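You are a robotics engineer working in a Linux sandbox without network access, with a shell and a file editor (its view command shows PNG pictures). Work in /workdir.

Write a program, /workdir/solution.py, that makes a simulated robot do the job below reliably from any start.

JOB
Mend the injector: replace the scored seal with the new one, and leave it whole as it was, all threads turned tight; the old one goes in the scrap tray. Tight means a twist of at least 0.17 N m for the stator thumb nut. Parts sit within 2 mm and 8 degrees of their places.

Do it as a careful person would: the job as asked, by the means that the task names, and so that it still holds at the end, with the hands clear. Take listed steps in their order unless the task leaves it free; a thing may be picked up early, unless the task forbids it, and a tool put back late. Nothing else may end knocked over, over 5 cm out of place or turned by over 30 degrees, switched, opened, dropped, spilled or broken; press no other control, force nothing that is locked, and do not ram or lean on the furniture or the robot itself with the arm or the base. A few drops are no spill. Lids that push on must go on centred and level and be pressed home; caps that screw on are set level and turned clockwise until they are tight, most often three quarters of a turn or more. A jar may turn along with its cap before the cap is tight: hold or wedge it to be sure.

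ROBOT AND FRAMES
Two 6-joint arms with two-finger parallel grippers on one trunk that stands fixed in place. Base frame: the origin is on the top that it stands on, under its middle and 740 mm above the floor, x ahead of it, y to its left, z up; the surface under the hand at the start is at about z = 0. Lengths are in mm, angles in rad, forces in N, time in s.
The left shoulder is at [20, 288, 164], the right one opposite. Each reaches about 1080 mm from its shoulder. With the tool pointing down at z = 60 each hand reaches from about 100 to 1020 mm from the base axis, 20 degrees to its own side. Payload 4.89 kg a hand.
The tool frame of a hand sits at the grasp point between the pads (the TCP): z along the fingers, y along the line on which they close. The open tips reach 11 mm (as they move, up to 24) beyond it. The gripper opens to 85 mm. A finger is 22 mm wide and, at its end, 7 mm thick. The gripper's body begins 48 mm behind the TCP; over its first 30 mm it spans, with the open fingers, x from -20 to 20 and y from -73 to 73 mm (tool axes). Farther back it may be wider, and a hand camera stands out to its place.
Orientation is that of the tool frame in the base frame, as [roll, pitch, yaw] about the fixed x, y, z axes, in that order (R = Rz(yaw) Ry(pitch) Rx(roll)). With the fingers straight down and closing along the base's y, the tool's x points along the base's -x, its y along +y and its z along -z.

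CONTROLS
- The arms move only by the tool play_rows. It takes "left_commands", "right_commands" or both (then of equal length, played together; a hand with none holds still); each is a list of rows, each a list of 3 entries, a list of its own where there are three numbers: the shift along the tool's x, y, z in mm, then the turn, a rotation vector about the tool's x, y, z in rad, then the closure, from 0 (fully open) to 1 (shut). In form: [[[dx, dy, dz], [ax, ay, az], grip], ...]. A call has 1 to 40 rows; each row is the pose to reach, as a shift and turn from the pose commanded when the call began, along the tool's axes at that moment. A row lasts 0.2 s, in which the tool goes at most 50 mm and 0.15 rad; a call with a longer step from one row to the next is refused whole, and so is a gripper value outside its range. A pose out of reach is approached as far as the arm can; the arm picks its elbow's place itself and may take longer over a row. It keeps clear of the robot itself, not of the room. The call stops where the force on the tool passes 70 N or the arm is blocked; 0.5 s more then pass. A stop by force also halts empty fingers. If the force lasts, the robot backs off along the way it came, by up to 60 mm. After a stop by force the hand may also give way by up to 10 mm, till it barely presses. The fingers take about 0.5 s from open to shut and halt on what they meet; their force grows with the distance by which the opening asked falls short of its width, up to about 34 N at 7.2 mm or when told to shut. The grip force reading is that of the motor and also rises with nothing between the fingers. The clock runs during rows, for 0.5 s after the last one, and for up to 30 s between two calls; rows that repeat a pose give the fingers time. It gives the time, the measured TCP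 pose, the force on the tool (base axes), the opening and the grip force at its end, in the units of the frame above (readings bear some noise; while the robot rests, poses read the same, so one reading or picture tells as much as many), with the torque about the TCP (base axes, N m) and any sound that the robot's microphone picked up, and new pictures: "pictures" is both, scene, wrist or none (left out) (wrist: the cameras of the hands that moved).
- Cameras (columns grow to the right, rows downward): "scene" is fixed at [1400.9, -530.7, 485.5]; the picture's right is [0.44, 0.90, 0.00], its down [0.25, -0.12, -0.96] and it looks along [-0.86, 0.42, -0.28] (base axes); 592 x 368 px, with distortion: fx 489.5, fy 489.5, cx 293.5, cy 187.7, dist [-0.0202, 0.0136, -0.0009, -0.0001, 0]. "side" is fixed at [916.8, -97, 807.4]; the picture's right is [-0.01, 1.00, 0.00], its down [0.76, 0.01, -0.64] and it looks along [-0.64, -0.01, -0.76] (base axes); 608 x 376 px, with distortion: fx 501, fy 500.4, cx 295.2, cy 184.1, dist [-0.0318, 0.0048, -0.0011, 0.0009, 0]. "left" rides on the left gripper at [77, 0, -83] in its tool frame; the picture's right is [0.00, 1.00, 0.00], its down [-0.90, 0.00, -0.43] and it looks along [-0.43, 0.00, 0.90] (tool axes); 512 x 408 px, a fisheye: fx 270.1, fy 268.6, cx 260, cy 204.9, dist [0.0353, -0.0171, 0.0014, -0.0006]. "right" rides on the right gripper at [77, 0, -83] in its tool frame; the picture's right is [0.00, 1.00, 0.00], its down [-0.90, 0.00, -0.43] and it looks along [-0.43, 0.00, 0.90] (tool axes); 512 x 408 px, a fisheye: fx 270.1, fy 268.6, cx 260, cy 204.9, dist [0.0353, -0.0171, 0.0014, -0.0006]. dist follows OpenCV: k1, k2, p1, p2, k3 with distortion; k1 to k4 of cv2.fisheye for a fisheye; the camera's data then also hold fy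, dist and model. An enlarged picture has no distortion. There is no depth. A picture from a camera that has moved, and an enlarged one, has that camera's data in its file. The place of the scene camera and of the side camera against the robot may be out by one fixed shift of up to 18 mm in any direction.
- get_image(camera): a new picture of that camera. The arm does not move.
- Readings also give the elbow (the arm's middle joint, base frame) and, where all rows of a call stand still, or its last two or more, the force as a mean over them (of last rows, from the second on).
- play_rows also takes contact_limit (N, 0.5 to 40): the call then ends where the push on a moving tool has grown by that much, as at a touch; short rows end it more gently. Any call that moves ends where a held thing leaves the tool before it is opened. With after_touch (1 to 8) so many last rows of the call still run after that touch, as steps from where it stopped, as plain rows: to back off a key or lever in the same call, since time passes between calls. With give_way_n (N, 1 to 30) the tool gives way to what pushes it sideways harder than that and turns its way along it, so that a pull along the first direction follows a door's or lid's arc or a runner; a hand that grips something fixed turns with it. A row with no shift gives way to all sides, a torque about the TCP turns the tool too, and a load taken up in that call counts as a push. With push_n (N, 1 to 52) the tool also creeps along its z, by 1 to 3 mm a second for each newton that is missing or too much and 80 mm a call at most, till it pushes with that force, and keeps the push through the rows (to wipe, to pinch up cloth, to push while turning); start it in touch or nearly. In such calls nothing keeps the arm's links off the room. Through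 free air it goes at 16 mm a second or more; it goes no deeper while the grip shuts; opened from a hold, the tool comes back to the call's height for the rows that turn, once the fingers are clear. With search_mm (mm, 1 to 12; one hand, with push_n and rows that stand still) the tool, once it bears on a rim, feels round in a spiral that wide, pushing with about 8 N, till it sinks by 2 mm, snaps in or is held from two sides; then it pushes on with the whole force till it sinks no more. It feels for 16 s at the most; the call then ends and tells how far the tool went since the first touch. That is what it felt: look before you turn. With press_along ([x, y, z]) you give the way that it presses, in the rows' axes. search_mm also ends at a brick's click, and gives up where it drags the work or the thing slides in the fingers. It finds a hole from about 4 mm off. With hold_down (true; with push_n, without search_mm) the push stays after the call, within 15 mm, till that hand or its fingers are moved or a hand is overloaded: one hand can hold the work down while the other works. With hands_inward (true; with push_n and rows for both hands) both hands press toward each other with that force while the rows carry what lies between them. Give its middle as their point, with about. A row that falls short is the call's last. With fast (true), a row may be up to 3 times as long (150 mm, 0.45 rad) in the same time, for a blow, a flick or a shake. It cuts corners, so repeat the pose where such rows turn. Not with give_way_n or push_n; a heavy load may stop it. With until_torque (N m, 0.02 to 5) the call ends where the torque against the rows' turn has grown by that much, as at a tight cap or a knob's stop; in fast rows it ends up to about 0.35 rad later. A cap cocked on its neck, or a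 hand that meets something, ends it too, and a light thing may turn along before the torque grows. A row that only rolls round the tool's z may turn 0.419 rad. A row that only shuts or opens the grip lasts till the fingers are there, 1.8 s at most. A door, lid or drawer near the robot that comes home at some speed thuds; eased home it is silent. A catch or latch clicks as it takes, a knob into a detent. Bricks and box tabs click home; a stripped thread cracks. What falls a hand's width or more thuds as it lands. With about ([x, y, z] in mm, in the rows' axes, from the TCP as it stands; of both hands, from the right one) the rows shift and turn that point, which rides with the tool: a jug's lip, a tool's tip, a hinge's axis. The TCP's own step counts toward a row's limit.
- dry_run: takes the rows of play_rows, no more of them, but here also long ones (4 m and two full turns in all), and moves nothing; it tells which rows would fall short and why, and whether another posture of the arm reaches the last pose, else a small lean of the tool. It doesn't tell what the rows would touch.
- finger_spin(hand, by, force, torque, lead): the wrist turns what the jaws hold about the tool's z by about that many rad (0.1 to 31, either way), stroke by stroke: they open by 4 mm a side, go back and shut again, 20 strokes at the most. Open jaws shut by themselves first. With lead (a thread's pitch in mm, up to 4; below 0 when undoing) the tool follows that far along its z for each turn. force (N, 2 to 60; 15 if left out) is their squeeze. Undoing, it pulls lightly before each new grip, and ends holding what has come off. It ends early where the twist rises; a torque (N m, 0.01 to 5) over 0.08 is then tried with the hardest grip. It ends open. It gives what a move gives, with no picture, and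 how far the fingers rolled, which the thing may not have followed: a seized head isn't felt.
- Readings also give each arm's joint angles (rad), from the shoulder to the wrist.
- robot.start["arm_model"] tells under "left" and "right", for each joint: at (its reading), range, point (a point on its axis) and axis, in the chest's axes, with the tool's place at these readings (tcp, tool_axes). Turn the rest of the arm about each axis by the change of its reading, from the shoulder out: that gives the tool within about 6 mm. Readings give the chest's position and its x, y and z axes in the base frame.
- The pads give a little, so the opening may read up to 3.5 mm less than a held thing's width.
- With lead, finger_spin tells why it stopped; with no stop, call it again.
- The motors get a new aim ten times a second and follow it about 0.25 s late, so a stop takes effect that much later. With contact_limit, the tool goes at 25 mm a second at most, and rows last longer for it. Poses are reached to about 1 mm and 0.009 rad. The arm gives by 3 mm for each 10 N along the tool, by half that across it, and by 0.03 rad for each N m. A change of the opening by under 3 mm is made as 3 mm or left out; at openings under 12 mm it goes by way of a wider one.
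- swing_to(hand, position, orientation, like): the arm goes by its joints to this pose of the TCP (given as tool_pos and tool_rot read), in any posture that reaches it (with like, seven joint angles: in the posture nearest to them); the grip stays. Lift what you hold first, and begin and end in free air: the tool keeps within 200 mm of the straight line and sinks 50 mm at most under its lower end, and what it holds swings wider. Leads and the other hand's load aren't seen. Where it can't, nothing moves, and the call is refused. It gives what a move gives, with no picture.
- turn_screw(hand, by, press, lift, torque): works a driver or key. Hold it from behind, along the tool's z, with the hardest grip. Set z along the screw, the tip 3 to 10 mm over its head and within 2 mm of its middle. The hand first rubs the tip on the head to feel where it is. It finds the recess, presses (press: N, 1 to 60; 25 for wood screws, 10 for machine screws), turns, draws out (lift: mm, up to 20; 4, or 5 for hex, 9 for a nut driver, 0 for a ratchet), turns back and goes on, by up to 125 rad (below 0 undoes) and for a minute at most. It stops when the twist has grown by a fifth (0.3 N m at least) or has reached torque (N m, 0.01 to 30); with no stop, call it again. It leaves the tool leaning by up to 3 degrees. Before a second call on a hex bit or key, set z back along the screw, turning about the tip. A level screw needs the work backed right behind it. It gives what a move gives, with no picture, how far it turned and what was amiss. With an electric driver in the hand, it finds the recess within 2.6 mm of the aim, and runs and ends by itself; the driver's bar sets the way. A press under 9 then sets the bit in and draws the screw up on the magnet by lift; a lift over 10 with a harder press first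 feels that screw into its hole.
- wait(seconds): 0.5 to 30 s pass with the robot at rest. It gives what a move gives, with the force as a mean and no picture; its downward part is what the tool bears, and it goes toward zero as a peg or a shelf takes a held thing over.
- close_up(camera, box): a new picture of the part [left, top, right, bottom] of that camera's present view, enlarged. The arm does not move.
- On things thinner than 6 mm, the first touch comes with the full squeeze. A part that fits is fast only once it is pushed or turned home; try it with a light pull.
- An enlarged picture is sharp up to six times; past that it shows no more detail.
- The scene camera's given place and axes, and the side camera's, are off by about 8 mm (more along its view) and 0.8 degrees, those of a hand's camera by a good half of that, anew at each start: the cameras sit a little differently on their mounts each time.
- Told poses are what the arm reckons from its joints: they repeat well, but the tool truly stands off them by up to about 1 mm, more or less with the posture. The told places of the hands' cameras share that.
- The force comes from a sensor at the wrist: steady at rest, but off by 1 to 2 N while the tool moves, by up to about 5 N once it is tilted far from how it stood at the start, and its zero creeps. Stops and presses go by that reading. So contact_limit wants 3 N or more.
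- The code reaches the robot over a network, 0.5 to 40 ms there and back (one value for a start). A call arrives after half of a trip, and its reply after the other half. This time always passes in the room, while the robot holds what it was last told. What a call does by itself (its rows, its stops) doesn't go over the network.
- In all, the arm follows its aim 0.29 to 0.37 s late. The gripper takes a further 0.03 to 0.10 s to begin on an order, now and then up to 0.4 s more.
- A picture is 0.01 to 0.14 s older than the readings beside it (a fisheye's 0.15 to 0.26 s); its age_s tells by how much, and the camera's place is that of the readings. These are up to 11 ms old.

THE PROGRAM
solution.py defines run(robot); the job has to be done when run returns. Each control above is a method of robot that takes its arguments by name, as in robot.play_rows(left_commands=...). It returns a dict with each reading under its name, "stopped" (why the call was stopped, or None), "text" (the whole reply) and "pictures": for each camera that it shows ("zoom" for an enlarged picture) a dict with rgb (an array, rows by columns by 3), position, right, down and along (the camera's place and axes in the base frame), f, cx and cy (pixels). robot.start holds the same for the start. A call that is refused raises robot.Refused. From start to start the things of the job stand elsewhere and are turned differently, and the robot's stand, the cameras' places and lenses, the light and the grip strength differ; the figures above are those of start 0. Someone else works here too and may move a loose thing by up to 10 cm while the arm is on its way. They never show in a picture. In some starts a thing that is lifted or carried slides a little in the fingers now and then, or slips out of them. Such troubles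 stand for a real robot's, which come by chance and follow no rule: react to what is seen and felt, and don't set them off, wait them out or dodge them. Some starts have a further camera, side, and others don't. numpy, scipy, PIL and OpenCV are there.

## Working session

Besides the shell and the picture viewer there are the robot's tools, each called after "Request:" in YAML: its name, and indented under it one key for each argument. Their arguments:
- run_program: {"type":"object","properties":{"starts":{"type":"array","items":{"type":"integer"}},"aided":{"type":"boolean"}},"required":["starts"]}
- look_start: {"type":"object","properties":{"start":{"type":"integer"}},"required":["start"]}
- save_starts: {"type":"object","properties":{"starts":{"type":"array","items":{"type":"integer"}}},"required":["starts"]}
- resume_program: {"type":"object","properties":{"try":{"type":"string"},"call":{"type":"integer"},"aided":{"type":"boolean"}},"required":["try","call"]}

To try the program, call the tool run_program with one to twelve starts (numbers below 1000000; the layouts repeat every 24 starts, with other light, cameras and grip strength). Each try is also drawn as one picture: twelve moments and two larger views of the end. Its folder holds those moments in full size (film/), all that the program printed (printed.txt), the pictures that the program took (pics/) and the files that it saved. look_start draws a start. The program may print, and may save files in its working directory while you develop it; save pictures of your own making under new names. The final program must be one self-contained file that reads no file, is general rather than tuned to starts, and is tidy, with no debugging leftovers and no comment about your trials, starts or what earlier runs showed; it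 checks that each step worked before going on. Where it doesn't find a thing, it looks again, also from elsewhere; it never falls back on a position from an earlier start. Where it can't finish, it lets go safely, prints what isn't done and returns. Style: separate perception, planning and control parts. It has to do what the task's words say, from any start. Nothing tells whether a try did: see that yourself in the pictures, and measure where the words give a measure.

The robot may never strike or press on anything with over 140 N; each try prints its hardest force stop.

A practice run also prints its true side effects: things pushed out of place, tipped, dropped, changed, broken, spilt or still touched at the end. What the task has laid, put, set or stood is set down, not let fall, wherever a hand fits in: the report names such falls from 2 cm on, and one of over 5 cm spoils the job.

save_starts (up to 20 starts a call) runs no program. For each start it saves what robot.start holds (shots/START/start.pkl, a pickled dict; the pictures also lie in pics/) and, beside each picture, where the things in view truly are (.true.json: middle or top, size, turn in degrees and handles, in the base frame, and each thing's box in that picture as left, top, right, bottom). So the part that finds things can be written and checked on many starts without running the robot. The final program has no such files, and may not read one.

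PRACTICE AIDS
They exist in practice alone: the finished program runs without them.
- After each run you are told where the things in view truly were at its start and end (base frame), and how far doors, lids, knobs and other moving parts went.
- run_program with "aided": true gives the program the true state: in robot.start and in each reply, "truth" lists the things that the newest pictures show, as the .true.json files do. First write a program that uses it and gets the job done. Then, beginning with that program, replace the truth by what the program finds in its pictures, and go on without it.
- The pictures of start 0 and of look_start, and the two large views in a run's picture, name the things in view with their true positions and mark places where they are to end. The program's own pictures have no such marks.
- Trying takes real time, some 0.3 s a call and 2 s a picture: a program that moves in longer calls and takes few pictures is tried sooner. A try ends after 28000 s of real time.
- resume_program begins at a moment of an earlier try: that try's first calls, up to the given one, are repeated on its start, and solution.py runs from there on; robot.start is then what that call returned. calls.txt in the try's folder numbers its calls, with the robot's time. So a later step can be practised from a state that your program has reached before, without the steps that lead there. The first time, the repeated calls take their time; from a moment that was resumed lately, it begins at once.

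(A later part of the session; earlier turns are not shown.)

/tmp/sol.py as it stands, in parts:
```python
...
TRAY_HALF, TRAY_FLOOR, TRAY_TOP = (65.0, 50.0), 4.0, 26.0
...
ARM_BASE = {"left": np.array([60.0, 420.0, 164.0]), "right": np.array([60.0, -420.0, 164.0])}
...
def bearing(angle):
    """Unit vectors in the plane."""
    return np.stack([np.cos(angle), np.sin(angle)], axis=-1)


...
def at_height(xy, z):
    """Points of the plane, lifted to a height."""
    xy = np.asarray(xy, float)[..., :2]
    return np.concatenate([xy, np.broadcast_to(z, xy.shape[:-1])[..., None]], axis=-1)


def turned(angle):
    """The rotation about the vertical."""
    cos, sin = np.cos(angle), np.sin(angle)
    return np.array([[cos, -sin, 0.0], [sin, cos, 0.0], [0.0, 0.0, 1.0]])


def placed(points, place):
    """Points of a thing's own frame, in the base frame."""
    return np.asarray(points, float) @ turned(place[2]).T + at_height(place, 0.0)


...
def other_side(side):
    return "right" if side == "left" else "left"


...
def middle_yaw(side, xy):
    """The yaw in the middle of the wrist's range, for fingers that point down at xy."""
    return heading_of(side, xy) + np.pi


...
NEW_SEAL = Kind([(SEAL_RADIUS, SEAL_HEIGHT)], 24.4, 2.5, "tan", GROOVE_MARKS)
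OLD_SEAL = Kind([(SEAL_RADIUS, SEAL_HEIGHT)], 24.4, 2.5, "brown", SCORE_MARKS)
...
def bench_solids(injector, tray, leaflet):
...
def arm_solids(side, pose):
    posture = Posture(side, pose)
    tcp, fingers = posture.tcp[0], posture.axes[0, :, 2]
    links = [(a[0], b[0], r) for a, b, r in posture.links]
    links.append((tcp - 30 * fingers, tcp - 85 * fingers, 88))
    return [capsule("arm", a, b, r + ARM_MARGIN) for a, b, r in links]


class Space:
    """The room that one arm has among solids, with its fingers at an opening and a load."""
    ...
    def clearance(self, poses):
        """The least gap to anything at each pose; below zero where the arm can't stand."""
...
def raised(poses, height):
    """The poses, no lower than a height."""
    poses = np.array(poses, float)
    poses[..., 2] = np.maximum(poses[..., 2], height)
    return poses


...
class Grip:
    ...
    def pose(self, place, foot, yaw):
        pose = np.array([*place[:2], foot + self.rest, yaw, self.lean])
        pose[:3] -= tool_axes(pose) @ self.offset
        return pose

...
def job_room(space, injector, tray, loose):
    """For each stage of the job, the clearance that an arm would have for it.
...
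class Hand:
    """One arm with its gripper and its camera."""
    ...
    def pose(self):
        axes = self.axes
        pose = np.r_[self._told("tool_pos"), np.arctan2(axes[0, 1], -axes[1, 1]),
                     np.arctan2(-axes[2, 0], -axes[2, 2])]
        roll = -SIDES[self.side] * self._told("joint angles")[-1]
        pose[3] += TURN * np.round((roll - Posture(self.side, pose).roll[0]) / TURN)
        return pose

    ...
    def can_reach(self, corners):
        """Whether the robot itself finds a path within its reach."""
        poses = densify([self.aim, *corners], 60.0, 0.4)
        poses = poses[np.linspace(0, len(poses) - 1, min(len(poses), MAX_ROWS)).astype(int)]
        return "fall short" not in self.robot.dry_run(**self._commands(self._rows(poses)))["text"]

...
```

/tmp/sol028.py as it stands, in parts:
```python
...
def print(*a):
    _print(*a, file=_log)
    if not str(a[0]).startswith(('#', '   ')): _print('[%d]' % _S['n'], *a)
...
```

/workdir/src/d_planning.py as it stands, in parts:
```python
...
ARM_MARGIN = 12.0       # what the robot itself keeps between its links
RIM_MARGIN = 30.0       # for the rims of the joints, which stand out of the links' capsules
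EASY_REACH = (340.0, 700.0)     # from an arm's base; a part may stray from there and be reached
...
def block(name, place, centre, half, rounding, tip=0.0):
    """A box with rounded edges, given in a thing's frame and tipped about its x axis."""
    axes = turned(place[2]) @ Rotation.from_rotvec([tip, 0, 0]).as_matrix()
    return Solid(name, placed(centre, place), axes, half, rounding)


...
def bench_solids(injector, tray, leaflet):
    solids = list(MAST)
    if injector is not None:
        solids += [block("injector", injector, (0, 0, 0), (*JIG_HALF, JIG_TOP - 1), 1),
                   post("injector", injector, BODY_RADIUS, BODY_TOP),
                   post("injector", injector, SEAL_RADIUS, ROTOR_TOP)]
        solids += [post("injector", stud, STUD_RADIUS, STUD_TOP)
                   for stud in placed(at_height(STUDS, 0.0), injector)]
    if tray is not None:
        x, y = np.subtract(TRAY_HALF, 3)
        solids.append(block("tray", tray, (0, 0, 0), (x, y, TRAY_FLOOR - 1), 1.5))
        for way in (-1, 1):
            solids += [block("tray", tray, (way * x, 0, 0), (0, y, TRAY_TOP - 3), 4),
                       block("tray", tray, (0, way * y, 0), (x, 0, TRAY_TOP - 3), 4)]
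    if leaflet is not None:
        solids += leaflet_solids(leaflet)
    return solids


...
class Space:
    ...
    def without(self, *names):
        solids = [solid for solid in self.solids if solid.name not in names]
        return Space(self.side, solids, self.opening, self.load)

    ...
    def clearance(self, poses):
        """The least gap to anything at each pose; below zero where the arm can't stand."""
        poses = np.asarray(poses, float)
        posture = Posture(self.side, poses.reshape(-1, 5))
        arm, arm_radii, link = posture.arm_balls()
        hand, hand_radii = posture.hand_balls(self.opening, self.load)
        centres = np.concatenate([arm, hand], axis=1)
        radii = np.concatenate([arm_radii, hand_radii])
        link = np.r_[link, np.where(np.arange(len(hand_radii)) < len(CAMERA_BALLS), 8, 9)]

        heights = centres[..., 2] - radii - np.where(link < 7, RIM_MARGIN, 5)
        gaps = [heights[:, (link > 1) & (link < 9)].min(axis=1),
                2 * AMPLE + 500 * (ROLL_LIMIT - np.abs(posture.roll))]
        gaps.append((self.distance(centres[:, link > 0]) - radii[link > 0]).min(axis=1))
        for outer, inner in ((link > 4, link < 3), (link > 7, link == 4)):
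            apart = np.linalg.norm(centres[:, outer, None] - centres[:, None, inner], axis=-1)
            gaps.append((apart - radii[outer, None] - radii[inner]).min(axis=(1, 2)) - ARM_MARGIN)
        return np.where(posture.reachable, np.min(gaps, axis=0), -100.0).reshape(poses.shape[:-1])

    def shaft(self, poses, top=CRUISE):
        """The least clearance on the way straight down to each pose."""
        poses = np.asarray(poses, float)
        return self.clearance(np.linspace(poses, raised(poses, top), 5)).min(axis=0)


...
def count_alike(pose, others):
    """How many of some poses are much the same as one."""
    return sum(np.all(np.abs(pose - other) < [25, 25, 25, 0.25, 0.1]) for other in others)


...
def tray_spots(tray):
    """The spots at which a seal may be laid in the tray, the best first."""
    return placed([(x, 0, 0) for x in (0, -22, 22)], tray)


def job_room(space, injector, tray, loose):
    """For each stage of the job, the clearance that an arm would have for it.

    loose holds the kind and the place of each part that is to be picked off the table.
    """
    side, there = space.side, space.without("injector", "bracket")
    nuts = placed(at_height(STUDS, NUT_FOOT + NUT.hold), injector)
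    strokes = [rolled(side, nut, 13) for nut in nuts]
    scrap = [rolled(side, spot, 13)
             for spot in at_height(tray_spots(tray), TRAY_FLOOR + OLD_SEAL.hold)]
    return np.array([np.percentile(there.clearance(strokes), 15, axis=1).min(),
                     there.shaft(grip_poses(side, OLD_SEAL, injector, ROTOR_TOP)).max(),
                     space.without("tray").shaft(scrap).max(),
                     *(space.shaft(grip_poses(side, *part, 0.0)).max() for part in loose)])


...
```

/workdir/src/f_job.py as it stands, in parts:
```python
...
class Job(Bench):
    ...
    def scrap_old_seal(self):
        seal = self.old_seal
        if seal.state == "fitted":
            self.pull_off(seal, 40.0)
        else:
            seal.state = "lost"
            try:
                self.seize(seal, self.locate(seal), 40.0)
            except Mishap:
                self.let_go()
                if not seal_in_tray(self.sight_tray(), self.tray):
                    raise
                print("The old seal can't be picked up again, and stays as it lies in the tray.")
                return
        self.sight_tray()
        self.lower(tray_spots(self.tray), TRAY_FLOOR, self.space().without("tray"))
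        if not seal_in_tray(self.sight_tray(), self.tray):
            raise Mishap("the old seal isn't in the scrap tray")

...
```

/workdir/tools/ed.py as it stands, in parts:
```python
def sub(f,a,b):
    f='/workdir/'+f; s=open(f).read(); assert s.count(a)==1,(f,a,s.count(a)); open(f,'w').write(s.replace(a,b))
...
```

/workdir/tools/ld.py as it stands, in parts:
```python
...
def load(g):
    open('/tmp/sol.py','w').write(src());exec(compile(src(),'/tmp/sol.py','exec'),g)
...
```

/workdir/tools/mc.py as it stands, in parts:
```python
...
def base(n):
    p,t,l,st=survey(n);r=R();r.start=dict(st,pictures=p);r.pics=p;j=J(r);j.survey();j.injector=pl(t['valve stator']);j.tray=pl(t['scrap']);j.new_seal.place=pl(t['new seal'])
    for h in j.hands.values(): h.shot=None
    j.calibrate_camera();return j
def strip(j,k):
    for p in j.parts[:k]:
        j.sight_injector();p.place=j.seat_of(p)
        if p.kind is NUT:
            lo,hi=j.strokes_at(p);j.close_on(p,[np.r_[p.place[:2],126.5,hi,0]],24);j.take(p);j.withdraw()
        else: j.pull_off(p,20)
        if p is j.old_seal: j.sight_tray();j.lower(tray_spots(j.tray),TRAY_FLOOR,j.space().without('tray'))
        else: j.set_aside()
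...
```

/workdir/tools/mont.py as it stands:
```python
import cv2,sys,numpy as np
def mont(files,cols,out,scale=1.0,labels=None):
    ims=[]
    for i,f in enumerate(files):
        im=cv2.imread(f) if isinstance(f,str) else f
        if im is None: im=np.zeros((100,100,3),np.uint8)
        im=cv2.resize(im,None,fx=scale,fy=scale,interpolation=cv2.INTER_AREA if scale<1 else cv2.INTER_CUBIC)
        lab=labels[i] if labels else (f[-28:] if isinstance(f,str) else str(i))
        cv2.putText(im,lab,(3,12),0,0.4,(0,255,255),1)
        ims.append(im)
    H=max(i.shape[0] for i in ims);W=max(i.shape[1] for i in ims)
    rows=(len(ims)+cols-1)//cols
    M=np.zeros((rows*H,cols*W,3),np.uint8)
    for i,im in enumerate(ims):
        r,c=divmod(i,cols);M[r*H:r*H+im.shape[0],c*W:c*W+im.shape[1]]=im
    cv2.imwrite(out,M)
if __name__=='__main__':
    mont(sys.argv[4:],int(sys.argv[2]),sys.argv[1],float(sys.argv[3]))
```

```bash
cd /workdir; cat tools/build.sh; python3 - <<'E'
import json,glob
for f in glob.glob('shots/18/pics/*.true.json')[:4]:
    d=json.load(open(f))
    for t in (d if isinstance(d,list) else d.get('things',d)):
        print(f[-22:],t)
E
for r in 026_start42 027_start66 034_start90; do echo $r; ls runs/$r | head -8; grep -c "" runs/$r/log.txt; grep -n "fall short" runs/$r/log.txt | cut -c1-260 | head; done; tools/lg 034_start90 1 12 200
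```

```text
#!/bin/bash
# tools/build.sh [extra.py]: concatenates src into solution.py
cd /workdir; cat src/*.py $1 > solution.py; python3 -c "import ast;ast.parse(open('solution.py').read())"; wc -l solution.py
ics/000_side.true.json {'name': 'new seal', 'centre': [210.0, 168.0, 4.0], 'size': [32.0, 32.0, 9.0], 'yaw': 124.0, 'tilt': 0, 'foot_top_z': [0.0, 9.0], 'box': [238, 227, 251, 239]}
ics/000_side.true.json {'name': 'valve stator', 'centre': [156.0, 20.0, 81.0], 'size': [78.0, 78.0, 38.0], 'yaw': 80.0, 'tilt': 0, 'foot_top_z': [62.0, 100.0], 'box': [288, 210, 319, 240]}
ics/000_side.true.json {'name': 'stator thumb nut', 'centre': [126.0, 25.0, 99.0], 'size': [24.0, 24.0, 30.0], 'yaw': 80.0, 'tilt': 0, 'foot_top_z': [84.0, 114.0], 'box': [299, 220, 309, 234]}
ics/000_side.true.json {'name': 'stator thumb nut', 'centre': [166.0, -8.0, 99.0], 'size': [24.0, 24.0, 30.0], 'yaw': 80.0, 'tilt': 0, 'foot_top_z': [84.0, 114.0], 'box': [309, 206, 319, 219]}
ics/000_side.true.json {'name': 'stator thumb nut', 'centre': [175.0, 43.0, 99.0], 'size': [24.0, 24.0, 30.0], 'yaw': 80.0, 'tilt': 0, 'foot_top_z': [84.0, 114.0], 'box': [288, 206, 298, 219]}
ics/000_side.true.json {'name': 'scrap', 'top': [129.0, -198.0, 4.0], 'size': [124.0, 94.0], 'yaw': 80.0}
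cs/000_scene.true.json {'name': 'new seal', 'centre': [210.0, 168.0, 4.0], 'size': [32.0, 32.0, 9.0], 'yaw': 124.0, 'tilt': 0, 'foot_top_z': [0.0, 9.0], 'box': [334, 243, 349, 252]}
cs/000_scene.true.json {'name': 'valve stator', 'centre': [156.0, 20.0, 81.0], 'size': [78.0, 78.0, 38.0], 'yaw': 80.0, 'tilt': 0, 'foot_top_z': [62.0, 100.0], 'box': [258, 214, 298, 242]}
cs/000_scene.true.json {'name': 'stator thumb nut', 'centre': [126.0, 25.0, 99.0], 'size': [24.0, 24.0, 30.0], 'yaw': 80.0, 'tilt': 0, 'foot_top_z': [84.0, 114.0], 'box': [262, 204, 275, 221]}
cs/000_scene.true.json {'name': 'stator thumb nut', 'centre': [166.0, -8.0, 99.0], 'size': [24.0, 24.0, 30.0], 'yaw': 80.0, 'tilt': 0, 'foot_top_z': [84.0, 114.0], 'box': [266, 212, 280, 230]}
cs/000_scene.true.json {'name': 'stator thumb nut', 'centre': [175.0, 43.0, 99.0], 'size': [24.0, 24.0, 30.0], 'yaw': 80.0, 'tilt': 0, 'foot_top_z': [84.0, 114.0], 'box': [287, 207, 299, 224]}
cs/000_scene.true.json {'name': 'scrap', 'top': [129.0, -198.0, 4.0], 'size': [124.0, 94.0], 'yaw': 80.0}
cs/000_right.true.json {'name': 'new seal', 'centre': [210.0, 168.0, 4.0], 'size': [32.0, 32.0, 9.0], 'yaw': 124.0, 'tilt': 0, 'foot_top_z': [0.0, 9.0], 'box': [456, -34, 487, -3]}
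cs/000_right.true.json {'name': 'valve stator', 'centre': [156.0, 20.0, 81.0], 'size': [78.0, 78.0, 38.0], 'yaw': 80.0, 'tilt': 0, 'foot_top_z': [62.0, 100.0], 'box': [393, -86, 446, -57]}
cs/000_right.true.json {'name': 'stator thumb nut', 'centre': [126.0, 25.0, 99.0], 'size': [24.0, 24.0, 30.0], 'yaw': 80.0, 'tilt': 0, 'foot_top_z': [84.0, 114.0]}
cs/000_right.true.json {'name': 'stator thumb nut', 'centre': [166.0, -8.0, 99.0], 'size': [24.0, 24.0, 30.0], 'yaw': 80.0, 'tilt': 0, 'foot_top_z': [84.0, 114.0]}
cs/000_right.true.json {'name': 'stator thumb nut', 'centre': [175.0, 43.0, 99.0], 'size': [24.0, 24.0, 30.0], 'yaw': 80.0, 'tilt': 0, 'foot_top_z': [84.0, 114.0]}
cs/000_right.true.json {'name': 'scrap', 'top': [129.0, -198.0, 4.0], 'size': [124.0, 94.0], 'yaw': 80.0}
ics/000_left.true.json {'name': 'new seal', 'centre': [210.0, 168.0, 4.0], 'size': [32.0, 32.0, 9.0], 'yaw': 124.0, 'tilt': 0, 'foot_top_z': [0.0, 9.0], 'box': [180, -84, 207, -65]}
ics/000_left.true.json {'name': 'valve stator', 'centre': [156.0, 20.0, 81.0], 'size': [78.0, 78.0, 38.0], 'yaw': 80.0, 'tilt': 0, 'foot_top_z': [62.0, 100.0], 'box': [89, -81, 110, -71]}
ics/000_left.true.json {'name': 'stator thumb nut', 'centre': [126.0, 25.0, 99.0], 'size': [24.0, 24.0, 30.0], 'yaw': 80.0, 'tilt': 0, 'foot_top_z': [84.0, 114.0]}
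ics/000_left.true.json {'name': 'stator thumb nut', 'centre': [166.0, -8.0, 99.0], 'size': [24.0, 24.0, 30.0], 'yaw': 80.0, 'tilt': 0, 'foot_top_z': [84.0, 114.0]}
ics/000_left.true.json {'name': 'stator thumb nut', 'centre': [175.0, 43.0, 99.0], 'size': [24.0, 24.0, 30.0], 'yaw': 80.0, 'tilt': 0, 'foot_top_z': [84.0, 114.0]}
ics/000_left.true.json {'name': 'scrap', 'top': [129.0, -198.0, 4.0], 'size': [124.0, 94.0], 'yaw': 80.0}
026_start42
calls.txt
film
film.png
log.txt
p005.pkl
p006.pkl
p011.pkl
p015.pkl
1304
570:#645 DRY can_reach<travel<look_at<views_around<small_part_lie<examine<locate<retrieve<recover left hand would fall short: row 2 (row 2: the arm would meet the other arm; short by 4.0 mm and 0.035 rad; no clear posture reaches the last pose from here; it do
571:#646 DRY can_reach<travel<look_at<views_around<small_part_lie<examine<locate<retrieve<recover left hand would fall short: row 4 (row 4: the arm would meet the other arm; short by 4.0 mm and 0.0 rad; no clear posture reaches the last pose from here; it does
572:#647 DRY can_reach<travel<look_at<views_around<small_part_lie<examine<locate<retrieve<recover left hand would fall short: row 3, 4 (row 3: the arm would meet the other arm; short by 0.0 mm and 0.157 rad; no clear posture reaches the last pose from here; it
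573:#648 DRY can_reach<travel<look_at<views_around<small_part_lie<examine<locate<retrieve<recover left hand would fall short: row 4 (row 4: the arm would meet the other arm; short by 8.0 mm and 0.0 rad; no clear posture reaches the last pose from here; it does
027_start66
calls.txt
film
film.png
log.txt
p005.pkl
p006.pkl
p011.pkl
p015.pkl
409
146:#147 DRY can_reach<travel<lower<scrap_old_seal right hand would fall short: row 6 (row 6: the arm would meet the robot's body; short by 12.0 mm and 0.0 rad; no clear posture reaches the last pose from here; it does with the tool turned by [0.052, 
147:#148 DRY can_reach<travel<lower<scrap_old_seal right hand would fall short: row 7 (row 7: the arm would meet the robot's body; short by 12.0 mm and 0.0 rad; no clear posture reaches the last pose from here; it does with the tool turned by [0.052, 
148:#149 DRY can_reach<travel<lower<scrap_old_seal right hand would fall short: row 7 (row 7: the arm would meet the robot's body; short by 12.0 mm and 0.0 rad; no clear posture reaches the last pose from here; it does with the tool turned by [0.052, 
149:#150 DRY can_reach<travel<lower<scrap_old_seal right hand would fall short: row 10 (row 10: the arm would meet the robot's body; short by 12.0 mm and 0.0 rad; no clear posture reaches the last pose from here; it does with the tool turned by [0.052
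150:#151 DRY can_reach<travel<lower<scrap_old_seal right hand would fall short: row 7 (row 7: the arm would meet the robot's body; short by 12.0 mm and 0.0 rad; no clear posture reaches the last pose from here; it does with the tool turned by [-0.192,
151:#152 DRY can_reach<travel<lower<scrap_old_seal right hand would fall short: row 8 (row 8: the arm would meet the robot's body; short by 12.0 mm and 0.0 rad; no clear posture reaches the last pose from here; it does with the tool turned by [-0.192,
152:#153 DRY can_reach<travel<lower<scrap_old_seal right hand would fall short: row 8 (row 8: the arm would meet the robot's body; short by 12.0 mm and 0.0 rad; no clear posture reaches the last pose from here; it does with the tool turned by [-0.192,
153:#154 DRY can_reach<travel<lower<scrap_old_seal right hand would fall short: row 11 (row 11: the arm would meet the robot's body; short by 12.0 mm and 0.0 rad; no clear posture reaches the last pose from here; it does with the tool turned by [-0.19
034_start90
calls.txt
film
film.png
log.txt
p005.pkl
p006.pkl
p011.pkl
p015.pkl
382
144:#145 DRY can_reach<travel<lower<scrap_old_seal right hand would fall short: row 6 (row 6: the arm would meet the robot's body; short by 17.0 mm and 0.0 rad; no clear posture reaches the last pose from here; it does with the tool turned by [0.052, 
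145:#146 DRY can_reach<travel<lower<scrap_old_seal right hand would fall short: row 7 (row 7: the arm would meet the robot's body; short by 17.0 mm and 0.0 rad; no clear posture reaches the last pose from here; it does with the tool turned by [0.052, 
146:#147 DRY can_reach<travel<lower<scrap_old_seal right hand would fall short: row 7 (row 7: the arm would meet the robot's body; short by 17.0 mm and 0.0 rad; no clear posture reaches the last pose from here; it does with the tool turned by [0.052, 
147:#148 DRY can_reach<travel<lower<scrap_old_seal right hand would fall short: row 10 (row 10: the arm would meet the robot's body; short by 17.0 mm and 0.0 rad; no clear posture reaches the last pose from here; it does with the tool turned by [0.052
148:#149 DRY can_reach<travel<lower<scrap_old_seal right hand would fall short: row 7 (row 7: the arm would meet the robot's body; short by 16.0 mm and 0.0 rad; no clear posture reaches the last pose from here; it does with the tool turned by [-0.192,
149:#150 DRY can_reach<travel<lower<scrap_old_seal right hand would fall short: row 8 (row 8: the arm would meet the robot's body; short by 16.0 mm and 0.0 rad; no clear posture reaches the last pose from here; it does with the tool turned by [-0.192,
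150:#151 DRY can_reach<travel<lower<scrap_old_seal right hand would fall short: row 8 (row 8: the arm would meet the robot's body; short by 16.0 mm and 0.0 rad; no clear posture reaches the last pose from here; it does with the tool turned by [-0.192,
151:#152 DRY can_reach<travel<lower<scrap_old_seal right hand would fall short: row 11 (row 11: the arm would meet the robot's body; short by 16.0 mm and 0.0 rad; no clear posture reaches the last pose from here; it does with the tool turned by [-0.19
#1 7 l move<survey [560.5, 172.6, 459.2] 66 F [0.2, 0.0, 0.4] Tz -0.01 w 85.1 0.1
#2 9 l move<survey [510.4, 187.7, 446.3] 34 F [0.2, -0.9, 0.7] Tz -0.03 w 85.1 0.0
#3 16 r move<survey [508.4, -95.5, 461.2] -67 F [0.4, 0.3, -0.2] Tz 0.01 w 85.1 0.0
#4 19 r move<survey [466.2, -112.3, 447.0] -26 F [0.1, 0.1, 0.3] Tz -0.01 w 85.1 0.1
#5 get_image wide_view<survey
#6 get_image wide_view<survey
#7 24 l move<make_room<survey [474.1, 248.3, 636.4] 34 F [0.1, -0.5, 0.6] Tz 0.0 w 85.1 0.1
#8 26 r jaws<calibrate_camera [466.2, -112.1, 447.0] -26 F [-0.1, 0.3, 0.4] Tz 0.0 w 42.0 0.1
#10 29 r move<travel<look_at<calibrate_camera [117.1, 4.4, 260.1] 17 F [0.2, -0.1, -0.3] Tz 0.0 w 42.0 0.0
#11 close_up close_view<look_at<calibrate_camera
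   measure INJECTOR_MARKS guess [160.38  18.06   1.39] 0.0 -> [155.16  19.44   1.4    2.78] [1. 5.] fit 0.98
```

```bash
cd /workdir && tools/lg 034_start90 140 160 230; cat > probe5.py <<'E'


def run(robot):
    hand = Hand(robot, "right")
    hand.opening = 22.0
    print("pose", hand.pose.round(2))
    tray = np.array([129.0, -198.0, np.radians(80)])
    space = Space("right", [], 42.0)
    for x in (-22, 0, 8, 14, 18, 22, 30):
        spot = placed([(x, 0, 0)], tray)[0]
        goal = np.r_[spot[:2], TRAY_FLOOR + OLD_SEAL.hold, hand.aim[3], 0]
        print("spot", x, round(np.linalg.norm(goal[:2] - ARM_BASE["right"][:2])),
              hand.can_reach([raised(goal, 180), goal]), space.clearance(goal).round(1))
    for angle in (0.6, 1.25):
        for z in (24, 28, 36, 44, 55, 70, 90, 110, 126, 150, 180, 220):
            for turn in (0.0, 2.6):
                lo, hi = 170.0, 290.0
                for _ in range(6):
                    r = (lo + hi) / 2
                    xy = ARM_BASE["right"][:2] + r * bearing(angle)
                    far = ARM_BASE["right"][:2] + 330 * bearing(angle)
                    goal = np.r_[xy, z, middle_yaw("right", xy) + turn, 0]
                    via = np.r_[far, 230, middle_yaw("right", far) + turn, 0]
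                    if hand.can_reach([via, raised(goal, 230), goal]):
                        hi = r
                    else:
                        lo = r
                xy = ARM_BASE["right"][:2] + hi * bearing(angle)
                goal = np.r_[xy, z, middle_yaw("right", xy) + turn, 0]
                print("limit", angle, z, turn, round(hi, 1), space.clearance(goal).round(1))
E
tools/build.sh probe5.py
```

```text
#140 357 r feel<lift<pull_off<scrap_old_seal [153.0, 21.1, 128.3] -10 F [0.0, 0.0, -0.9] Tz -0.02 w 31.9 38.2
#141 358 r move<withdraw<lift<pull_off<scrap_old_seal [152.8, 20.7, 180.4] -10 F [-0.5, 0.4, -0.9] Tz -0.03 w 31.9 38.3
#143 361 r move<travel<sight_tray<scrap_old_seal [85.2, -190.6, 179.3] -10 F [0.1, 0.3, -0.5] Tz 0.01 w 31.9 38.3
#144 get_image wide_view<sight_tray<scrap_old_seal
#145 DRY can_reach<travel<lower<scrap_old_seal right hand would fall short: row 6 (row 6: the arm would meet the robot's body; short by 17.0 mm and 0.0 rad; no clear posture reaches the last pose from here; it does with the tool t
#146 DRY can_reach<travel<lower<scrap_old_seal right hand would fall short: row 7 (row 7: the arm would meet the robot's body; short by 17.0 mm and 0.0 rad; no clear posture reaches the last pose from here; it does with the tool t
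#147 DRY can_reach<travel<lower<scrap_old_seal right hand would fall short: row 7 (row 7: the arm would meet the robot's body; short by 17.0 mm and 0.0 rad; no clear posture reaches the last pose from here; it does with the tool t
#148 DRY can_reach<travel<lower<scrap_old_seal right hand would fall short: row 10 (row 10: the arm would meet the robot's body; short by 17.0 mm and 0.0 rad; no clear posture reaches the last pose from here; it does with the tool
#149 DRY can_reach<travel<lower<scrap_old_seal right hand would fall short: row 7 (row 7: the arm would meet the robot's body; short by 16.0 mm and 0.0 rad; no clear posture reaches the last pose from here; it does with the tool t
#150 DRY can_reach<travel<lower<scrap_old_seal right hand would fall short: row 8 (row 8: the arm would meet the robot's body; short by 16.0 mm and 0.0 rad; no clear posture reaches the last pose from here; it does with the tool t
#151 DRY can_reach<travel<lower<scrap_old_seal right hand would fall short: row 8 (row 8: the arm would meet the robot's body; short by 16.0 mm and 0.0 rad; no clear posture reaches the last pose from here; it does with the tool t
#152 DRY can_reach<travel<lower<scrap_old_seal right hand would fall short: row 11 (row 11: the arm would meet the robot's body; short by 16.0 mm and 0.0 rad; no clear posture reaches the last pose from here; it does with the tool
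#154 362 r move<travel<lower<scrap_old_seal [133.2, -176.1, 179.8] -23 F [-0.2, 0.0, -0.4] Tz -0.01 w 31.9 38.5
#155 close_up close_view<check_grip<lower<scrap_old_seal
   measure SCORE_MARKS guess [ 135.44 -177.07    1.16] 164.4 -> [ 136.59 -177.55    1.16  163.03] [156. 334.] fit 1.00
#157 367 r move<travel<lower<scrap_old_seal [138.7, -192.1, 179.7] -137 F [0.3, 0.6, -0.1] Tz -0.01 w 31.9 38.4
#158 368 r move<travel<lower<scrap_old_seal [139.4, -193.0, 179.8] -143 F [-0.2, 0.3, 0.1] Tz -0.01 w 31.9 38.7
#159 370 r move<lower<scrap_old_seal [139.4, -193.1, 56.9] -143 F [0.0, 0.6, 0.6] Tz 0.03 w 31.9 38.4
#160 373 r feel<lower<scrap_old_seal [139.6, -193.0, 29.8] -143 F [0.0, 0.3, 1.1] Tz 0.01 w 31.9 38.4 stopped in row 16 (right hand): the force on the tool changed by as much as was asked; the commanded pose now
2068 solution.py
```

Request:
resume_program:
  try: "038_start114"
  call: 12

```text
start 114: the program crashed; ended at 29 s after 0 calls; force stops 0; side effects: none; picture: runs/039_start114/film.png
truly, at the start (base frame, mm): new seal middle [210.0, 168.0, 4.0], turned 124.0 degrees; valve stator middle [156.0, 20.0, 81.0], turned 80.0 degrees; stator thumb nut middle [126.0, 25.0, 99.0], turned 80.0 degrees; stator thumb nut middle [166.0, -8.0, 99.0], turned 80.0 degrees; stator thumb nut middle [175.0, 43.0, 99.0], turned 80.0 degrees; scrap top [129.0, -198.0, 4.0], turned 80.0 degrees
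truly, at the end (base frame, mm): new seal middle [210.0, 168.0, 4.0], turned 124.0 degrees; valve stator middle [156.0, 20.0, 81.0], turned 80.0 degrees; stator thumb nut middle [126.0, 25.0, 99.0], turned 80.0 degrees; stator thumb nut middle [166.0, -8.0, 99.0], turned 80.0 degrees; stator thumb nut middle [175.0, 43.0, 99.0], turned 80.0 degrees; scrap top [129.0, -198.0, 4.0], turned 80.0 degrees; injector body middle [156.0, 20.0, 49.0], turned 80.0 degrees; scrap tray middle [129.0, -198.0, 13.0], turned 80.0 degrees; leaflet middle [-173.0, 44.0, 133.0], turned 85.0 degrees
Traceback (most recent call last):
  File "solution.py", line 2042, in run
    hand = Hand(robot, "right")
  File "solution.py", line 1163, in __init__
    self.lens = robot.start["pictures"][side]
                ~~~~~~~~~~~~~~~~~~~~~~~^^^^^^
KeyError: 'right'
```

```bash
cd /workdir && sed -i 's|^    hand = Hand(robot, "right")|    robot.start["pictures"] = robot.get_image(camera="right")["pictures"]\n    hand = Hand(robot, "right")|' probe5.py && tools/build.sh probe5.py
```

```text
2069 solution.py
```

Request:
resume_program:
  try: "038_start114"
  call: 12

```text
start 114: the program ran to its end; ended at 37 s after 296 calls; force stops 0; side effects: none; picture: runs/040_start114/film.png
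truly, at the start (base frame, mm): new seal middle [210.0, 168.0, 4.0], turned 124.0 degrees; valve stator middle [156.0, 20.0, 81.0], turned 80.0 degrees; stator thumb nut middle [126.0, 25.0, 99.0], turned 80.0 degrees; stator thumb nut middle [166.0, -8.0, 99.0], turned 80.0 degrees; stator thumb nut middle [175.0, 43.0, 99.0], turned 80.0 degrees; scrap top [129.0, -198.0, 4.0], turned 80.0 degrees
truly, at the end (base frame, mm): new seal middle [210.0, 168.0, 4.0], turned 124.0 degrees; valve stator middle [156.0, 20.0, 81.0], turned 80.0 degrees; stator thumb nut middle [126.0, 25.0, 99.0], turned 80.0 degrees; stator thumb nut middle [166.0, -8.0, 99.0], turned 80.0 degrees; stator thumb nut middle [175.0, 43.0, 99.0], turned 80.0 degrees; scrap top [129.0, -198.0, 4.0], turned 80.0 degrees; injector body middle [156.0, 20.0, 49.0], turned 80.0 degrees; scrap tray middle [129.0, -198.0, 13.0], turned 80.0 degrees; leaflet middle [-173.0, 44.0, 133.0], turned 85.0 degrees
pose [121.3    0.8  259.5    6.57  -0.  ]
spot -22 211 False -100.0
spot 0 232 False 5.4
spot 8 240 False 12.5
spot 14 246 False 17.9
spot 18 250 True 21.6
spot 22 254 True 25.3
spot 30 262 True 32.9
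limit 0.6 24 0.0 252.5 21.0
limit 0.6 24 2.6 252.5 21.0
limit 0.6 28 0.0 248.8 19.9
limit 0.6 28 2.6 248.8 19.9
limit 0.6 36 0.0 243.1 19.9
limit 0.6 36 2.6 243.1 19.9
limit 0.6 44 0.0 235.6 19.2
limit 0.6 44 2.6 235.6 19.2
limit 0.6 55 0.0 230.0 19.0
limit 0.6 55 2.6 222.5 17.7
limit 0.6 70 0.0 228.1 16.1
limit 0.6 70 2.6 198.1 16.6
limit 0.6 90 0.0 222.5 11.7
limit 0.6 90 2.6 196.2 20.7
limit 0.6 110 0.0 216.9 11.6
limit 0.6 110 2.6 192.5 20.8
limit 0.6 126 0.0 209.4 11.5
limit 0.6 126 2.6 185.0 17.5
limit 0.6 150 0.0 188.8 9.9
limit 0.6 150 2.6 179.4 14.7
limit 0.6 180 0.0 171.9 -100.0
limit 0.6 180 2.6 175.6 17.9
limit 0.6 220 0.0 171.9 -100.0
limit 0.6 220 2.6 171.9 -100.0
limit 1.25 24 0.0 250.6 19.3
limit 1.25 24 2.6 250.6 19.3
limit 1.25 28 0.0 248.8 19.9
limit 1.25 28 2.6 248.8 19.9
limit 1.25 36 0.0 241.2 18.3
limit 1.25 36 2.6 241.2 18.3
limit 1.25 44 0.0 233.8 17.7
limit 1.25 44 2.6 233.8 17.7
limit 1.25 55 0.0 230.0 19.0
limit 1.25 55 2.6 220.6 16.4
limit 1.25 70 0.0 228.1 16.1
limit 1.25 70 2.6 198.1 16.6
limit 1.25 90 0.0 222.5 11.7
limit 1.25 90 2.6 196.2 20.7
limit 1.25 110 0.0 215.0 9.5
limit 1.25 110 2.6 190.6 18.3
limit 1.25 126 0.0 209.4 11.5
limit 1.25 126 2.6 185.0 17.5
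limit 1.25 150 0.0 188.8 9.9
limit 1.25 150 2.6 179.4 14.7
limit 1.25 180 0.0 171.9 -100.0
limit 1.25 180 2.6 175.6 17.9
limit 1.25 220 0.0 171.9 -100.0
limit 1.25 220 2.6 171.9 -100.0
```

```bash
cd /workdir; cp data/sol_037.py solution.py; cp -r src data/src_037; cat tools/mc.py; cat tools/mc2; cat tools/ld.py
```

```text
"offline Monte-Carlo of the planning: kinematic hand, true places instead of pictures. mc.py layouts what n"
import sys,time,copy,collections;sys.path.insert(0,'/workdir/tools')
from ld import *;load(globals())
pl=lambda t:np.array([*t.get('centre',t.get('top'))[:2],np.radians(t['yaw'])])
_Hand=Hand
class Hand(_Hand):
    def __init__(s,robot,side):
        h=_Hand(robot,side);s.side,s.aim,s.aim_axes,s.opening,s.mount,s.shot,s.w=side,h.aim,h.aim_axes,85.,np.zeros(6),robot.pics[side],85.
    pose=property(lambda s:s.aim.copy());axes=property(lambda s:s.aim_axes);width=property(lambda s:s.w);holds=True
    def _play(s,rows,**k): return None
    def jaws(s,o): s.opening=o;s.w=o+10
    def feel(s,h,f,step=2): s.aim[2]=h+(5 if f==4 else 0);return False
    def can_reach(s,c): return True
    def wide_view(s): return Picture(s.shot)
class R: pass
class J(Job):
    def check_grip(s): return True
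    def let_go(s): pass
    def sight_injector(s,yaw=None): s.look_at('injector',s.injector,JIG_TOP,100,yaw)
    def sight_tray(s): s.travel(viewing_poses(s.space(),at_height(s.tray,TRAY_TOP),s.hand.aim[3],name='tray'))
    def sight(s,p): s.look_at(p.name,p.place,p.kind.height,30)
    def calibrate_camera(s): s.hand.mount=np.ones(6)*1e-6; s.hand.jaws(42); s.sight_injector()
    def examine(s,part,near):
        if np.linalg.norm(near[:2]-s.true.centre[:2])>45: return None
        list(s.views_around(near));s.n+=1;return s.true
    def search(s,*a): yield np.r_[s.true.centre[:2],0.]
    def release(s,state):
        k=s.held.kind;l=s.grip.lie(s.hand.pose);s.true=at_rest(k,l);Job.release(s,state)
Hand.close_view=lambda *a:None
def base(n):
    p,t,l,st=survey(n);r=R();r.start=dict(st,pictures=p);r.pics=p;j=J(r);j.survey();j.injector=pl(t['valve stator']);j.tray=pl(t['scrap']);j.new_seal.place=pl(t['new seal'])
    for h in j.hands.values(): h.shot=None
    j.calibrate_camera();return j
def strip(j,k):
    for p in j.parts[:k]:
        j.sight_injector();p.place=j.seat_of(p)
        if p.kind is NUT:
            lo,hi=j.strokes_at(p);j.close_on(p,[np.r_[p.place[:2],126.5,hi,0]],24);j.take(p);j.withdraw()
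        else: j.pull_off(p,20)
        if p is j.old_seal: j.sight_tray();j.lower(tray_spots(j.tray),TRAY_FLOOR,j.space().without('tray'))
        else: j.set_aside()
def sample(j,part,c,lo,hi,rng):
    part.state='lost';sp=Space('left',j.solids()+[post('b',b,80,100) for b in ARM_BASE.values()])
    for _ in range(1000):
        q=c[:2]+rng.uniform(lo,hi)*bearing(rng.uniform(0,TURN))
        if sp.distance(at_height(q,3.))>part.kind.radius+(6 if part.kind is NUT else 2) and q[0]>-60: return q
if __name__=='__main__':
  tot=collections.Counter()
  for n in eval(sys.argv[1]):
    j0=base(n);rng=np.random.default_rng(n);j1=copy.deepcopy(j0,{id(k):k for k in(NUT,STATOR,NEW_SEAL,OLD_SEAL)});strip(j1,5)
    for what in sys.argv[2].split(','):
      for i in range(int(sys.argv[3])):
        j=copy.deepcopy(j0 if what=='drop' else j1,{id(k):k for k in(NUT,STATOR,NEW_SEAL,OLD_SEAL)});j.n=0
        for p,k in zip(j.parts,(NUT,NUT,NUT,STATOR,OLD_SEAL,NEW_SEAL)): p.kind=k
        part={'seal':j.new_seal,'flip':j.new_seal,'stator':j.stator}.get(what) or j.nuts[i%3]
        if what=='drop': part.place=j.seat_of(part)
        q=sample(j,part,part.place,*{'drop':(60,180),'flip':(0,60)}.get(what,(40,100)),rng)
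        quarters={'flip':2,'nut':i%2,'drop':(1,1,2,0)[i%4]}.get(what,0)
        j.true=Lie(at_height(q,part.kind.rests[quarters]),rng.uniform(0,6),(UP,at_height(bearing(rng.uniform(0,TURN)),0.),-UP)[quarters]);t0=time.process_time();first=j.true
        try:
            j.retrieve(part);j.attempt(j.pick,(part,));j.sight_injector();[j.strokes_at(x) for x in j.nuts];tot[what,'ok']+=1;tot[what,'looks']+=j.n
        except Mishap as e:
            import traceback;tot[what,'bad']+=1
            print(n,j.hand.side,what,first.centre.round(),first.axis.round(1),j.n,str(e)[:22],'<'.join(f.name for f in traceback.extract_tb(e.__traceback__)[::-1][1:4]),'%.0fs'%(time.process_time()-t0),flush=True)
  print(sorted(tot.items()))
#!/bin/bash
cd /workdir; export OMP_NUM_THREADS=1 OPENBLAS_NUM_THREADS=1
python3 tools/mc.py "range(24,48,2)" $1 $2 > /tmp/mc_a.txt 2>&1 & python3 tools/mc.py "range(25,48,2)" $1 $2 > /tmp/mc_b.txt 2>&1; wait
import pickle,glob,json,numpy as np,sys
sys.path.insert(0,'/workdir/tools')
def survey(s):
    return pickle.load(open(f'/workdir/data/survey{s}.pkl','rb'))
def src():
    return ''.join(open(f).read() for f in sorted(glob.glob('/workdir/src/*.py')))
def load(g):
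    open('/tmp/sol.py','w').write(src());exec(compile(src(),'/tmp/sol.py','exec'),g)
np.set_printoptions(precision=2,suppress=True,linewidth=170)
from mont import mont
import cv2,re
def shot(run,n):
    p=pickle.load(open(f'/workdir/runs/{run}/p{n:03d}.pkl','rb')); p['rgb']=cv2.imdecode(p['rgb'],1); return p
import os
def log(run): return open(f'/workdir/runs/{run}/'+('log.txt' if os.path.exists(f'/workdir/runs/{run}/log.txt') else 'printed.txt')).read().split('\n')
def nums(s): return [float(x) for x in re.findall(r'-?\d+\.?\d*(?:e-?\d+)?',s)]
def mount_of(run):
    l=[l for l in log(run) if l.startswith('   calibrate')]; return np.array(nums(l[-1])[:6]) if l else np.zeros(6)
def shots(run,pat):
    "(n, following measure lines) of pictures whose stack matches"
    L=log(run); out=[]
    for i,l in enumerate(L):
        m=re.match(r'#(\d+) (close_up|get_image) (.*)',l)
        if m:
            ms=[]; j=i+1
            while j<len(L) and L[j].startswith('   '): ms.append(L[j]); j+=1
            if re.search(pat,l+' '.join(ms)): out.append((int(m.group(1)),ms))
    return out
def table_of(g,run,side=None):
    "table colour of the working hand's camera, from the survey"
    L=log(run); hand=[l for l in L if 'jaws<calibrate_camera' in l][0].split()[2]
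    ns=[n for n,_ in shots(run,'wide_view<survey')]
    return g['Picture'](shot(run,ns[0] if hand=='l' else ns[1])).table
def pic(g,run,n):
    return g['Picture'](shot(run,n),mount_of(run),table_of(g,run))
def bgr(p): return np.ascontiguousarray((p.shot if hasattr(p,'shot') else p)['rgb'][...,::-1])
def cases(): return pickle.load(open('/workdir/data/cases.pkl','rb'))
def case_pics(g,c): return [g['Picture'](dict(s,rgb=cv2.imdecode(s['rgb'],1)),c['mount'],c['table']) for s in c['shots']]
```

```bash
cd /workdir && cat > tools/t_choice.py <<'E'
"arm choice and rooms for all layouts"
import sys;sys.path.insert(0,'/workdir/tools')
from mc import *
for n in eval(sys.argv[1]):
    j=base(n);side=j.hand.side;idle=j.hands[other_side(side)]
    sol=bench_solids(j.injector,j.tray,j.leaflet)
    r=job_room(Space(side,sol+arm_solids(idle.side,idle.aim),42.),j.injector,j.tray,[(NEW_SEAL,j.new_seal.place)])
    d=lambda p:int(np.linalg.norm(p[:2]-ARM_BASE[side][:2]))
    try:
        strip(j,5);msg='seal in tray at %s'%((at_height(j.old_seal.place,0.)-at_height(j.tray,0.))@turned(j.tray[2]))[:2].round()
    except Mishap as e: msg=str(e)
    print(n-24,side,r.round(),'r tray',d(j.tray),'seal',d(j.new_seal.place),'inj',d(j.injector),msg,flush=True)
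E
export OMP_NUM_THREADS=1 OPENBLAS_NUM_THREADS=1; nproc; (python3 tools/t_choice.py "range(24,36)" > /tmp/c_a.txt 2>&1 & sleep 3; python3 tools/t_choice.py "range(36,48)" > /tmp/c_b.txt 2>&1; wait); cat /tmp/c_a.txt /tmp/c_b.txt | tee /tmp/choice_old.txt
```

```text
1
0 left [49. 69. 71. 63.] r tray 784 seal 414 inj 584 seal in tray at [0. 0.]
1 left [19. 61. 71. 30.] r tray 600 seal 264 inj 380 seal in tray at [0. 0.]
2 left [68. 84. 71. 32.] r tray 341 seal 673 inj 558 seal in tray at [0. 0.]
3 left [52. 84. 53. 61.] r tray 283 seal 665 inj 478 seal in tray at [0. 0.]
4 right [25. 43. 50. 23.] r tray 342 seal 641 inj 555 seal in tray at [0. 0.]
5 left [77. 84. 71. 62.] r tray 774 seal 441 inj 555 seal in tray at [0. 0.]
6 left [42. 68. 39. 27.] r tray 689 seal 379 inj 504 seal in tray at [0. 0.]
7 right [77. 84. 38. 67.] r tray 390 seal 626 inj 574 seal in tray at [0. 0.]
8 left [77. 84. 71. 49.] r tray 349 seal 729 inj 564 seal in tray at [0. 0.]
9 left [76. 84. 38. -1.] r tray 263 seal 516 inj 326 seal in tray at [0. 0.]
10 right [47. 81. 59. 58.] r tray 268 seal 657 inj 479 seal in tray at [0. 0.]
11 right [49. 84. 71. 25.] r tray 819 seal 475 inj 610 seal in tray at [0. 0.]
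12 left [60. 84. 41. 35.] r tray 261 seal 266 inj 281 seal in tray at [0. 0.]
13 right [51. 84. 53. 17.] r tray 282 seal 540 inj 479 seal in tray at [0. 0.]
14 left [75. 84. 71. 60.] r tray 397 seal 744 inj 601 seal in tray at [0. 0.]
15 right [46. 77. 64. 29.] r tray 272 seal 734 inj 489 seal in tray at [0. 0.]
16 right [37. 73. 50. 49.] r tray 259 seal 611 inj 471 seal in tray at [0. 0.]
17 left [50. 84. 15. 56.] r tray 380 seal 727 inj 586 seal in tray at [0. 0.]
18 right [46. 84. 25. 65.] r tray 232 seal 606 inj 450 seal in tray at [0. 0.]
19 right [59. 84. 66. 29.] r tray 822 seal 616 inj 612 seal in tray at [0. 0.]
20 right [77. 84. 71. 37.] r tray 547 seal 428 inj 369 seal in tray at [0. 0.]
21 left [57. 84. 71. 62.] r tray 376 seal 738 inj 587 seal in tray at [0. 0.]
22 right [32. 50. 48. 22.] r tray 261 seal 591 inj 443 seal in tray at [0. 0.]
23 right [66. 84. 16. 43.] r tray 480 seal 296 inj 336 seal in tray at [0. 0.]
```

```bash
cd /workdir && python3 - <<'E'
import sys;sys.path.insert(0,'tools')
from ed import sub
f='src/d_planning.py'
sub(f,'''RIM_MARGIN = 30.0 ''','''FOLD_MARGIN = 32.0      # and between a wrist or hand and the shoulder of the same arm
RIM_MARGIN = 30.0 ''')
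sub(f,'''        for outer, inner in ((link > 4, link < 3), (link > 7, link == 4)):
''','''        for outer, inner, margin in ((link > 4, link < 3, FOLD_MARGIN),
                                     (link > 7, link == 4, ARM_MARGIN)):
''')
sub(f,'''.min(axis=(1, 2)) - ARM_MARGIN)''','''.min(axis=(1, 2)) - margin)''')
sub(f,'''[25, 25, 25, 0.25, 0.1]''','''[15, 15, 15, 0.25, 0.1]''')
sub(f,'''solids.append(block("tray", tray, (0, 0, 0), (x, y, TRAY_FLOOR - 1), 1.5))''','''solids.append(block("tray floor", tray, (0, 0, 0), (x, y, TRAY_FLOOR - 1), 1.5))''')
sub(f,'''for x in (0, -22, 22)]''','''for x in (0, -30, 30)]''')
sub(f,'''space.without("tray").shaft(scrap)''','''space.without("tray floor").shaft(scrap)''')
sub('src/f_job.py','''self.space().without("tray"))''','''self.space().without("tray floor"))''')
sub('tools/mc.py','''without('tray')''','''without('tray floor')''')
E
grep -n "def seal_in_tray" -A22 src/*.py; grep -n '"tray"' src/*.py; export OMP_NUM_THREADS=1 OPENBLAS_NUM_THREADS=1; time python3 tools/t_choice.py "range(24,48)" > /tmp/choice_new.txt 2>&1; paste <(cut -c1-28 /tmp/choice_old.txt) /tmp/choice_new.txt
```

```text
src/b_perception.py:232:def seal_in_tray(picture, tray):
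src/b_perception.py-233-    """Whether the old seal is seen on the tray's floor."""
src/b_perception.py-234-    floor = [(x, y, TRAY_FLOOR + SEAL_HEIGHT) for x in range(-56, 57) for y in range(-40, 41)]
src/b_perception.py-235-    return picture.read("brown", placed(floor, tray)).sum() > SEAL_RADIUS * SEAL_HEIGHT / 2
src/b_perception.py-236-
src/b_perception.py-237-
src/b_perception.py-238-def bare_table(pictures, points):
src/b_perception.py-239-    """Which points of the table's plane are seen to be bare table."""
src/b_perception.py-240-    return np.max([p.read("table", at_height(points, 0.0)) for p in pictures], axis=0) > 0.5
src/b_perception.py-241-
src/b_perception.py-242-
src/d_planning.py:61:            solids += [block("tray", tray, (way * x, 0, 0), (0, y, TRAY_TOP - 3), 4),
src/d_planning.py:62:                       block("tray", tray, (0, way * y, 0), (x, 0, TRAY_TOP - 3), 4)]
src/f_job.py:178:                                      name="tray"))
0 left [49. 69. 71. 63.] r t	0 left [49. 69. 22. 63.] r tray 784 seal 414 inj 584 seal in tray at [0. 0.]
1 left [19. 61. 71. 30.] r t	1 right [21. 61. 18. 13.] r tray 267 seal 576 inj 467 seal in tray at [0. 0.]
2 left [68. 84. 71. 32.] r t	2 left [68. 84. 22. 32.] r tray 341 seal 673 inj 558 seal in tray at [0. 0.]
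3 left [52. 84. 53. 61.] r t	3 left [52. 84. 22. 61.] r tray 283 seal 665 inj 478 seal in tray at [0. 0.]
4 right [25. 43. 50. 23.] r 	4 right [25. 43. 23. 23.] r tray 342 seal 641 inj 555 seal in tray at [0. 0.]
5 left [77. 84. 71. 62.] r t	5 left [77. 84. 22. 62.] r tray 774 seal 441 inj 555 seal in tray at [0. 0.]
6 left [42. 68. 39. 27.] r t	6 left [42. 68. 23. 27.] r tray 689 seal 379 inj 504 seal in tray at [0. 0.]
7 right [77. 84. 38. 67.] r 	7 right [77. 84. 22. 67.] r tray 390 seal 626 inj 574 seal in tray at [0. 0.]
8 left [77. 84. 71. 49.] r t	8 left [77. 84. 23. 49.] r tray 349 seal 729 inj 564 seal in tray at [0. 0.]
9 left [76. 84. 38. -1.] r t	9 left [76. 84. 14. -1.] r tray 263 seal 516 inj 326 seal in tray at [0. 0.]
10 right [47. 81. 59. 58.] r	10 right [47. 81. 19. 58.] r tray 268 seal 657 inj 479 seal in tray at [0. 0.]
11 right [49. 84. 71. 25.] r	11 right [49. 84. 22. 25.] r tray 819 seal 475 inj 610 seal in tray at [0. 0.]
12 left [60. 84. 41. 35.] r 	12 left [49. 70. 13. 16.] r tray 261 seal 266 inj 281 seal in tray at [0. 0.]
13 right [51. 84. 53. 17.] r	13 right [51. 84. 22. 17.] r tray 282 seal 540 inj 479 seal in tray at [0. 0.]
14 left [75. 84. 71. 60.] r 	14 left [75. 84. 22. 60.] r tray 397 seal 744 inj 601 seal in tray at [0. 0.]
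15 right [46. 77. 64. 29.] r	15 right [46. 77. 23. 29.] r tray 272 seal 734 inj 489 seal in tray at [0. 0.]
16 right [37. 73. 50. 49.] r	16 right [37. 73. 10. 49.] r tray 259 seal 611 inj 471 seal in tray at [0. 0.]
17 left [50. 84. 15. 56.] r 	17 right [77. 84. 13. 56.] r tray 467 seal 347 inj 338 seal in tray at [0. 0.]
18 right [46. 84. 25. 65.] r	18 left [38. 42. 23. 43.] r tray 621 seal 293 inj 411 seal in tray at [0. 0.]
19 right [59. 84. 66. 29.] r	19 right [59. 84. 22. 29.] r tray 822 seal 616 inj 612 seal in tray at [0. 0.]
20 right [77. 84. 71. 37.] r	20 right [77. 84. 23. 37.] r tray 547 seal 428 inj 369 seal in tray at [0. 0.]
21 left [57. 84. 71. 62.] r 	21 left [57. 84. 23. 62.] r tray 376 seal 738 inj 587 seal in tray at [0. 0.]
22 right [32. 50. 48. 22.] r	22 right [32. 50. 12. 22.] r tray 261 seal 591 inj 443 seal in tray at [0. 0.]
23 right [66. 84. 16. 43.] r	23 right [66. 84.  8. 43.] r tray 480 seal 296 inj 336 seal in tray at [0. 0.]
real	2m44.354s
user	2m34.064s
sys	0m9.794s
```

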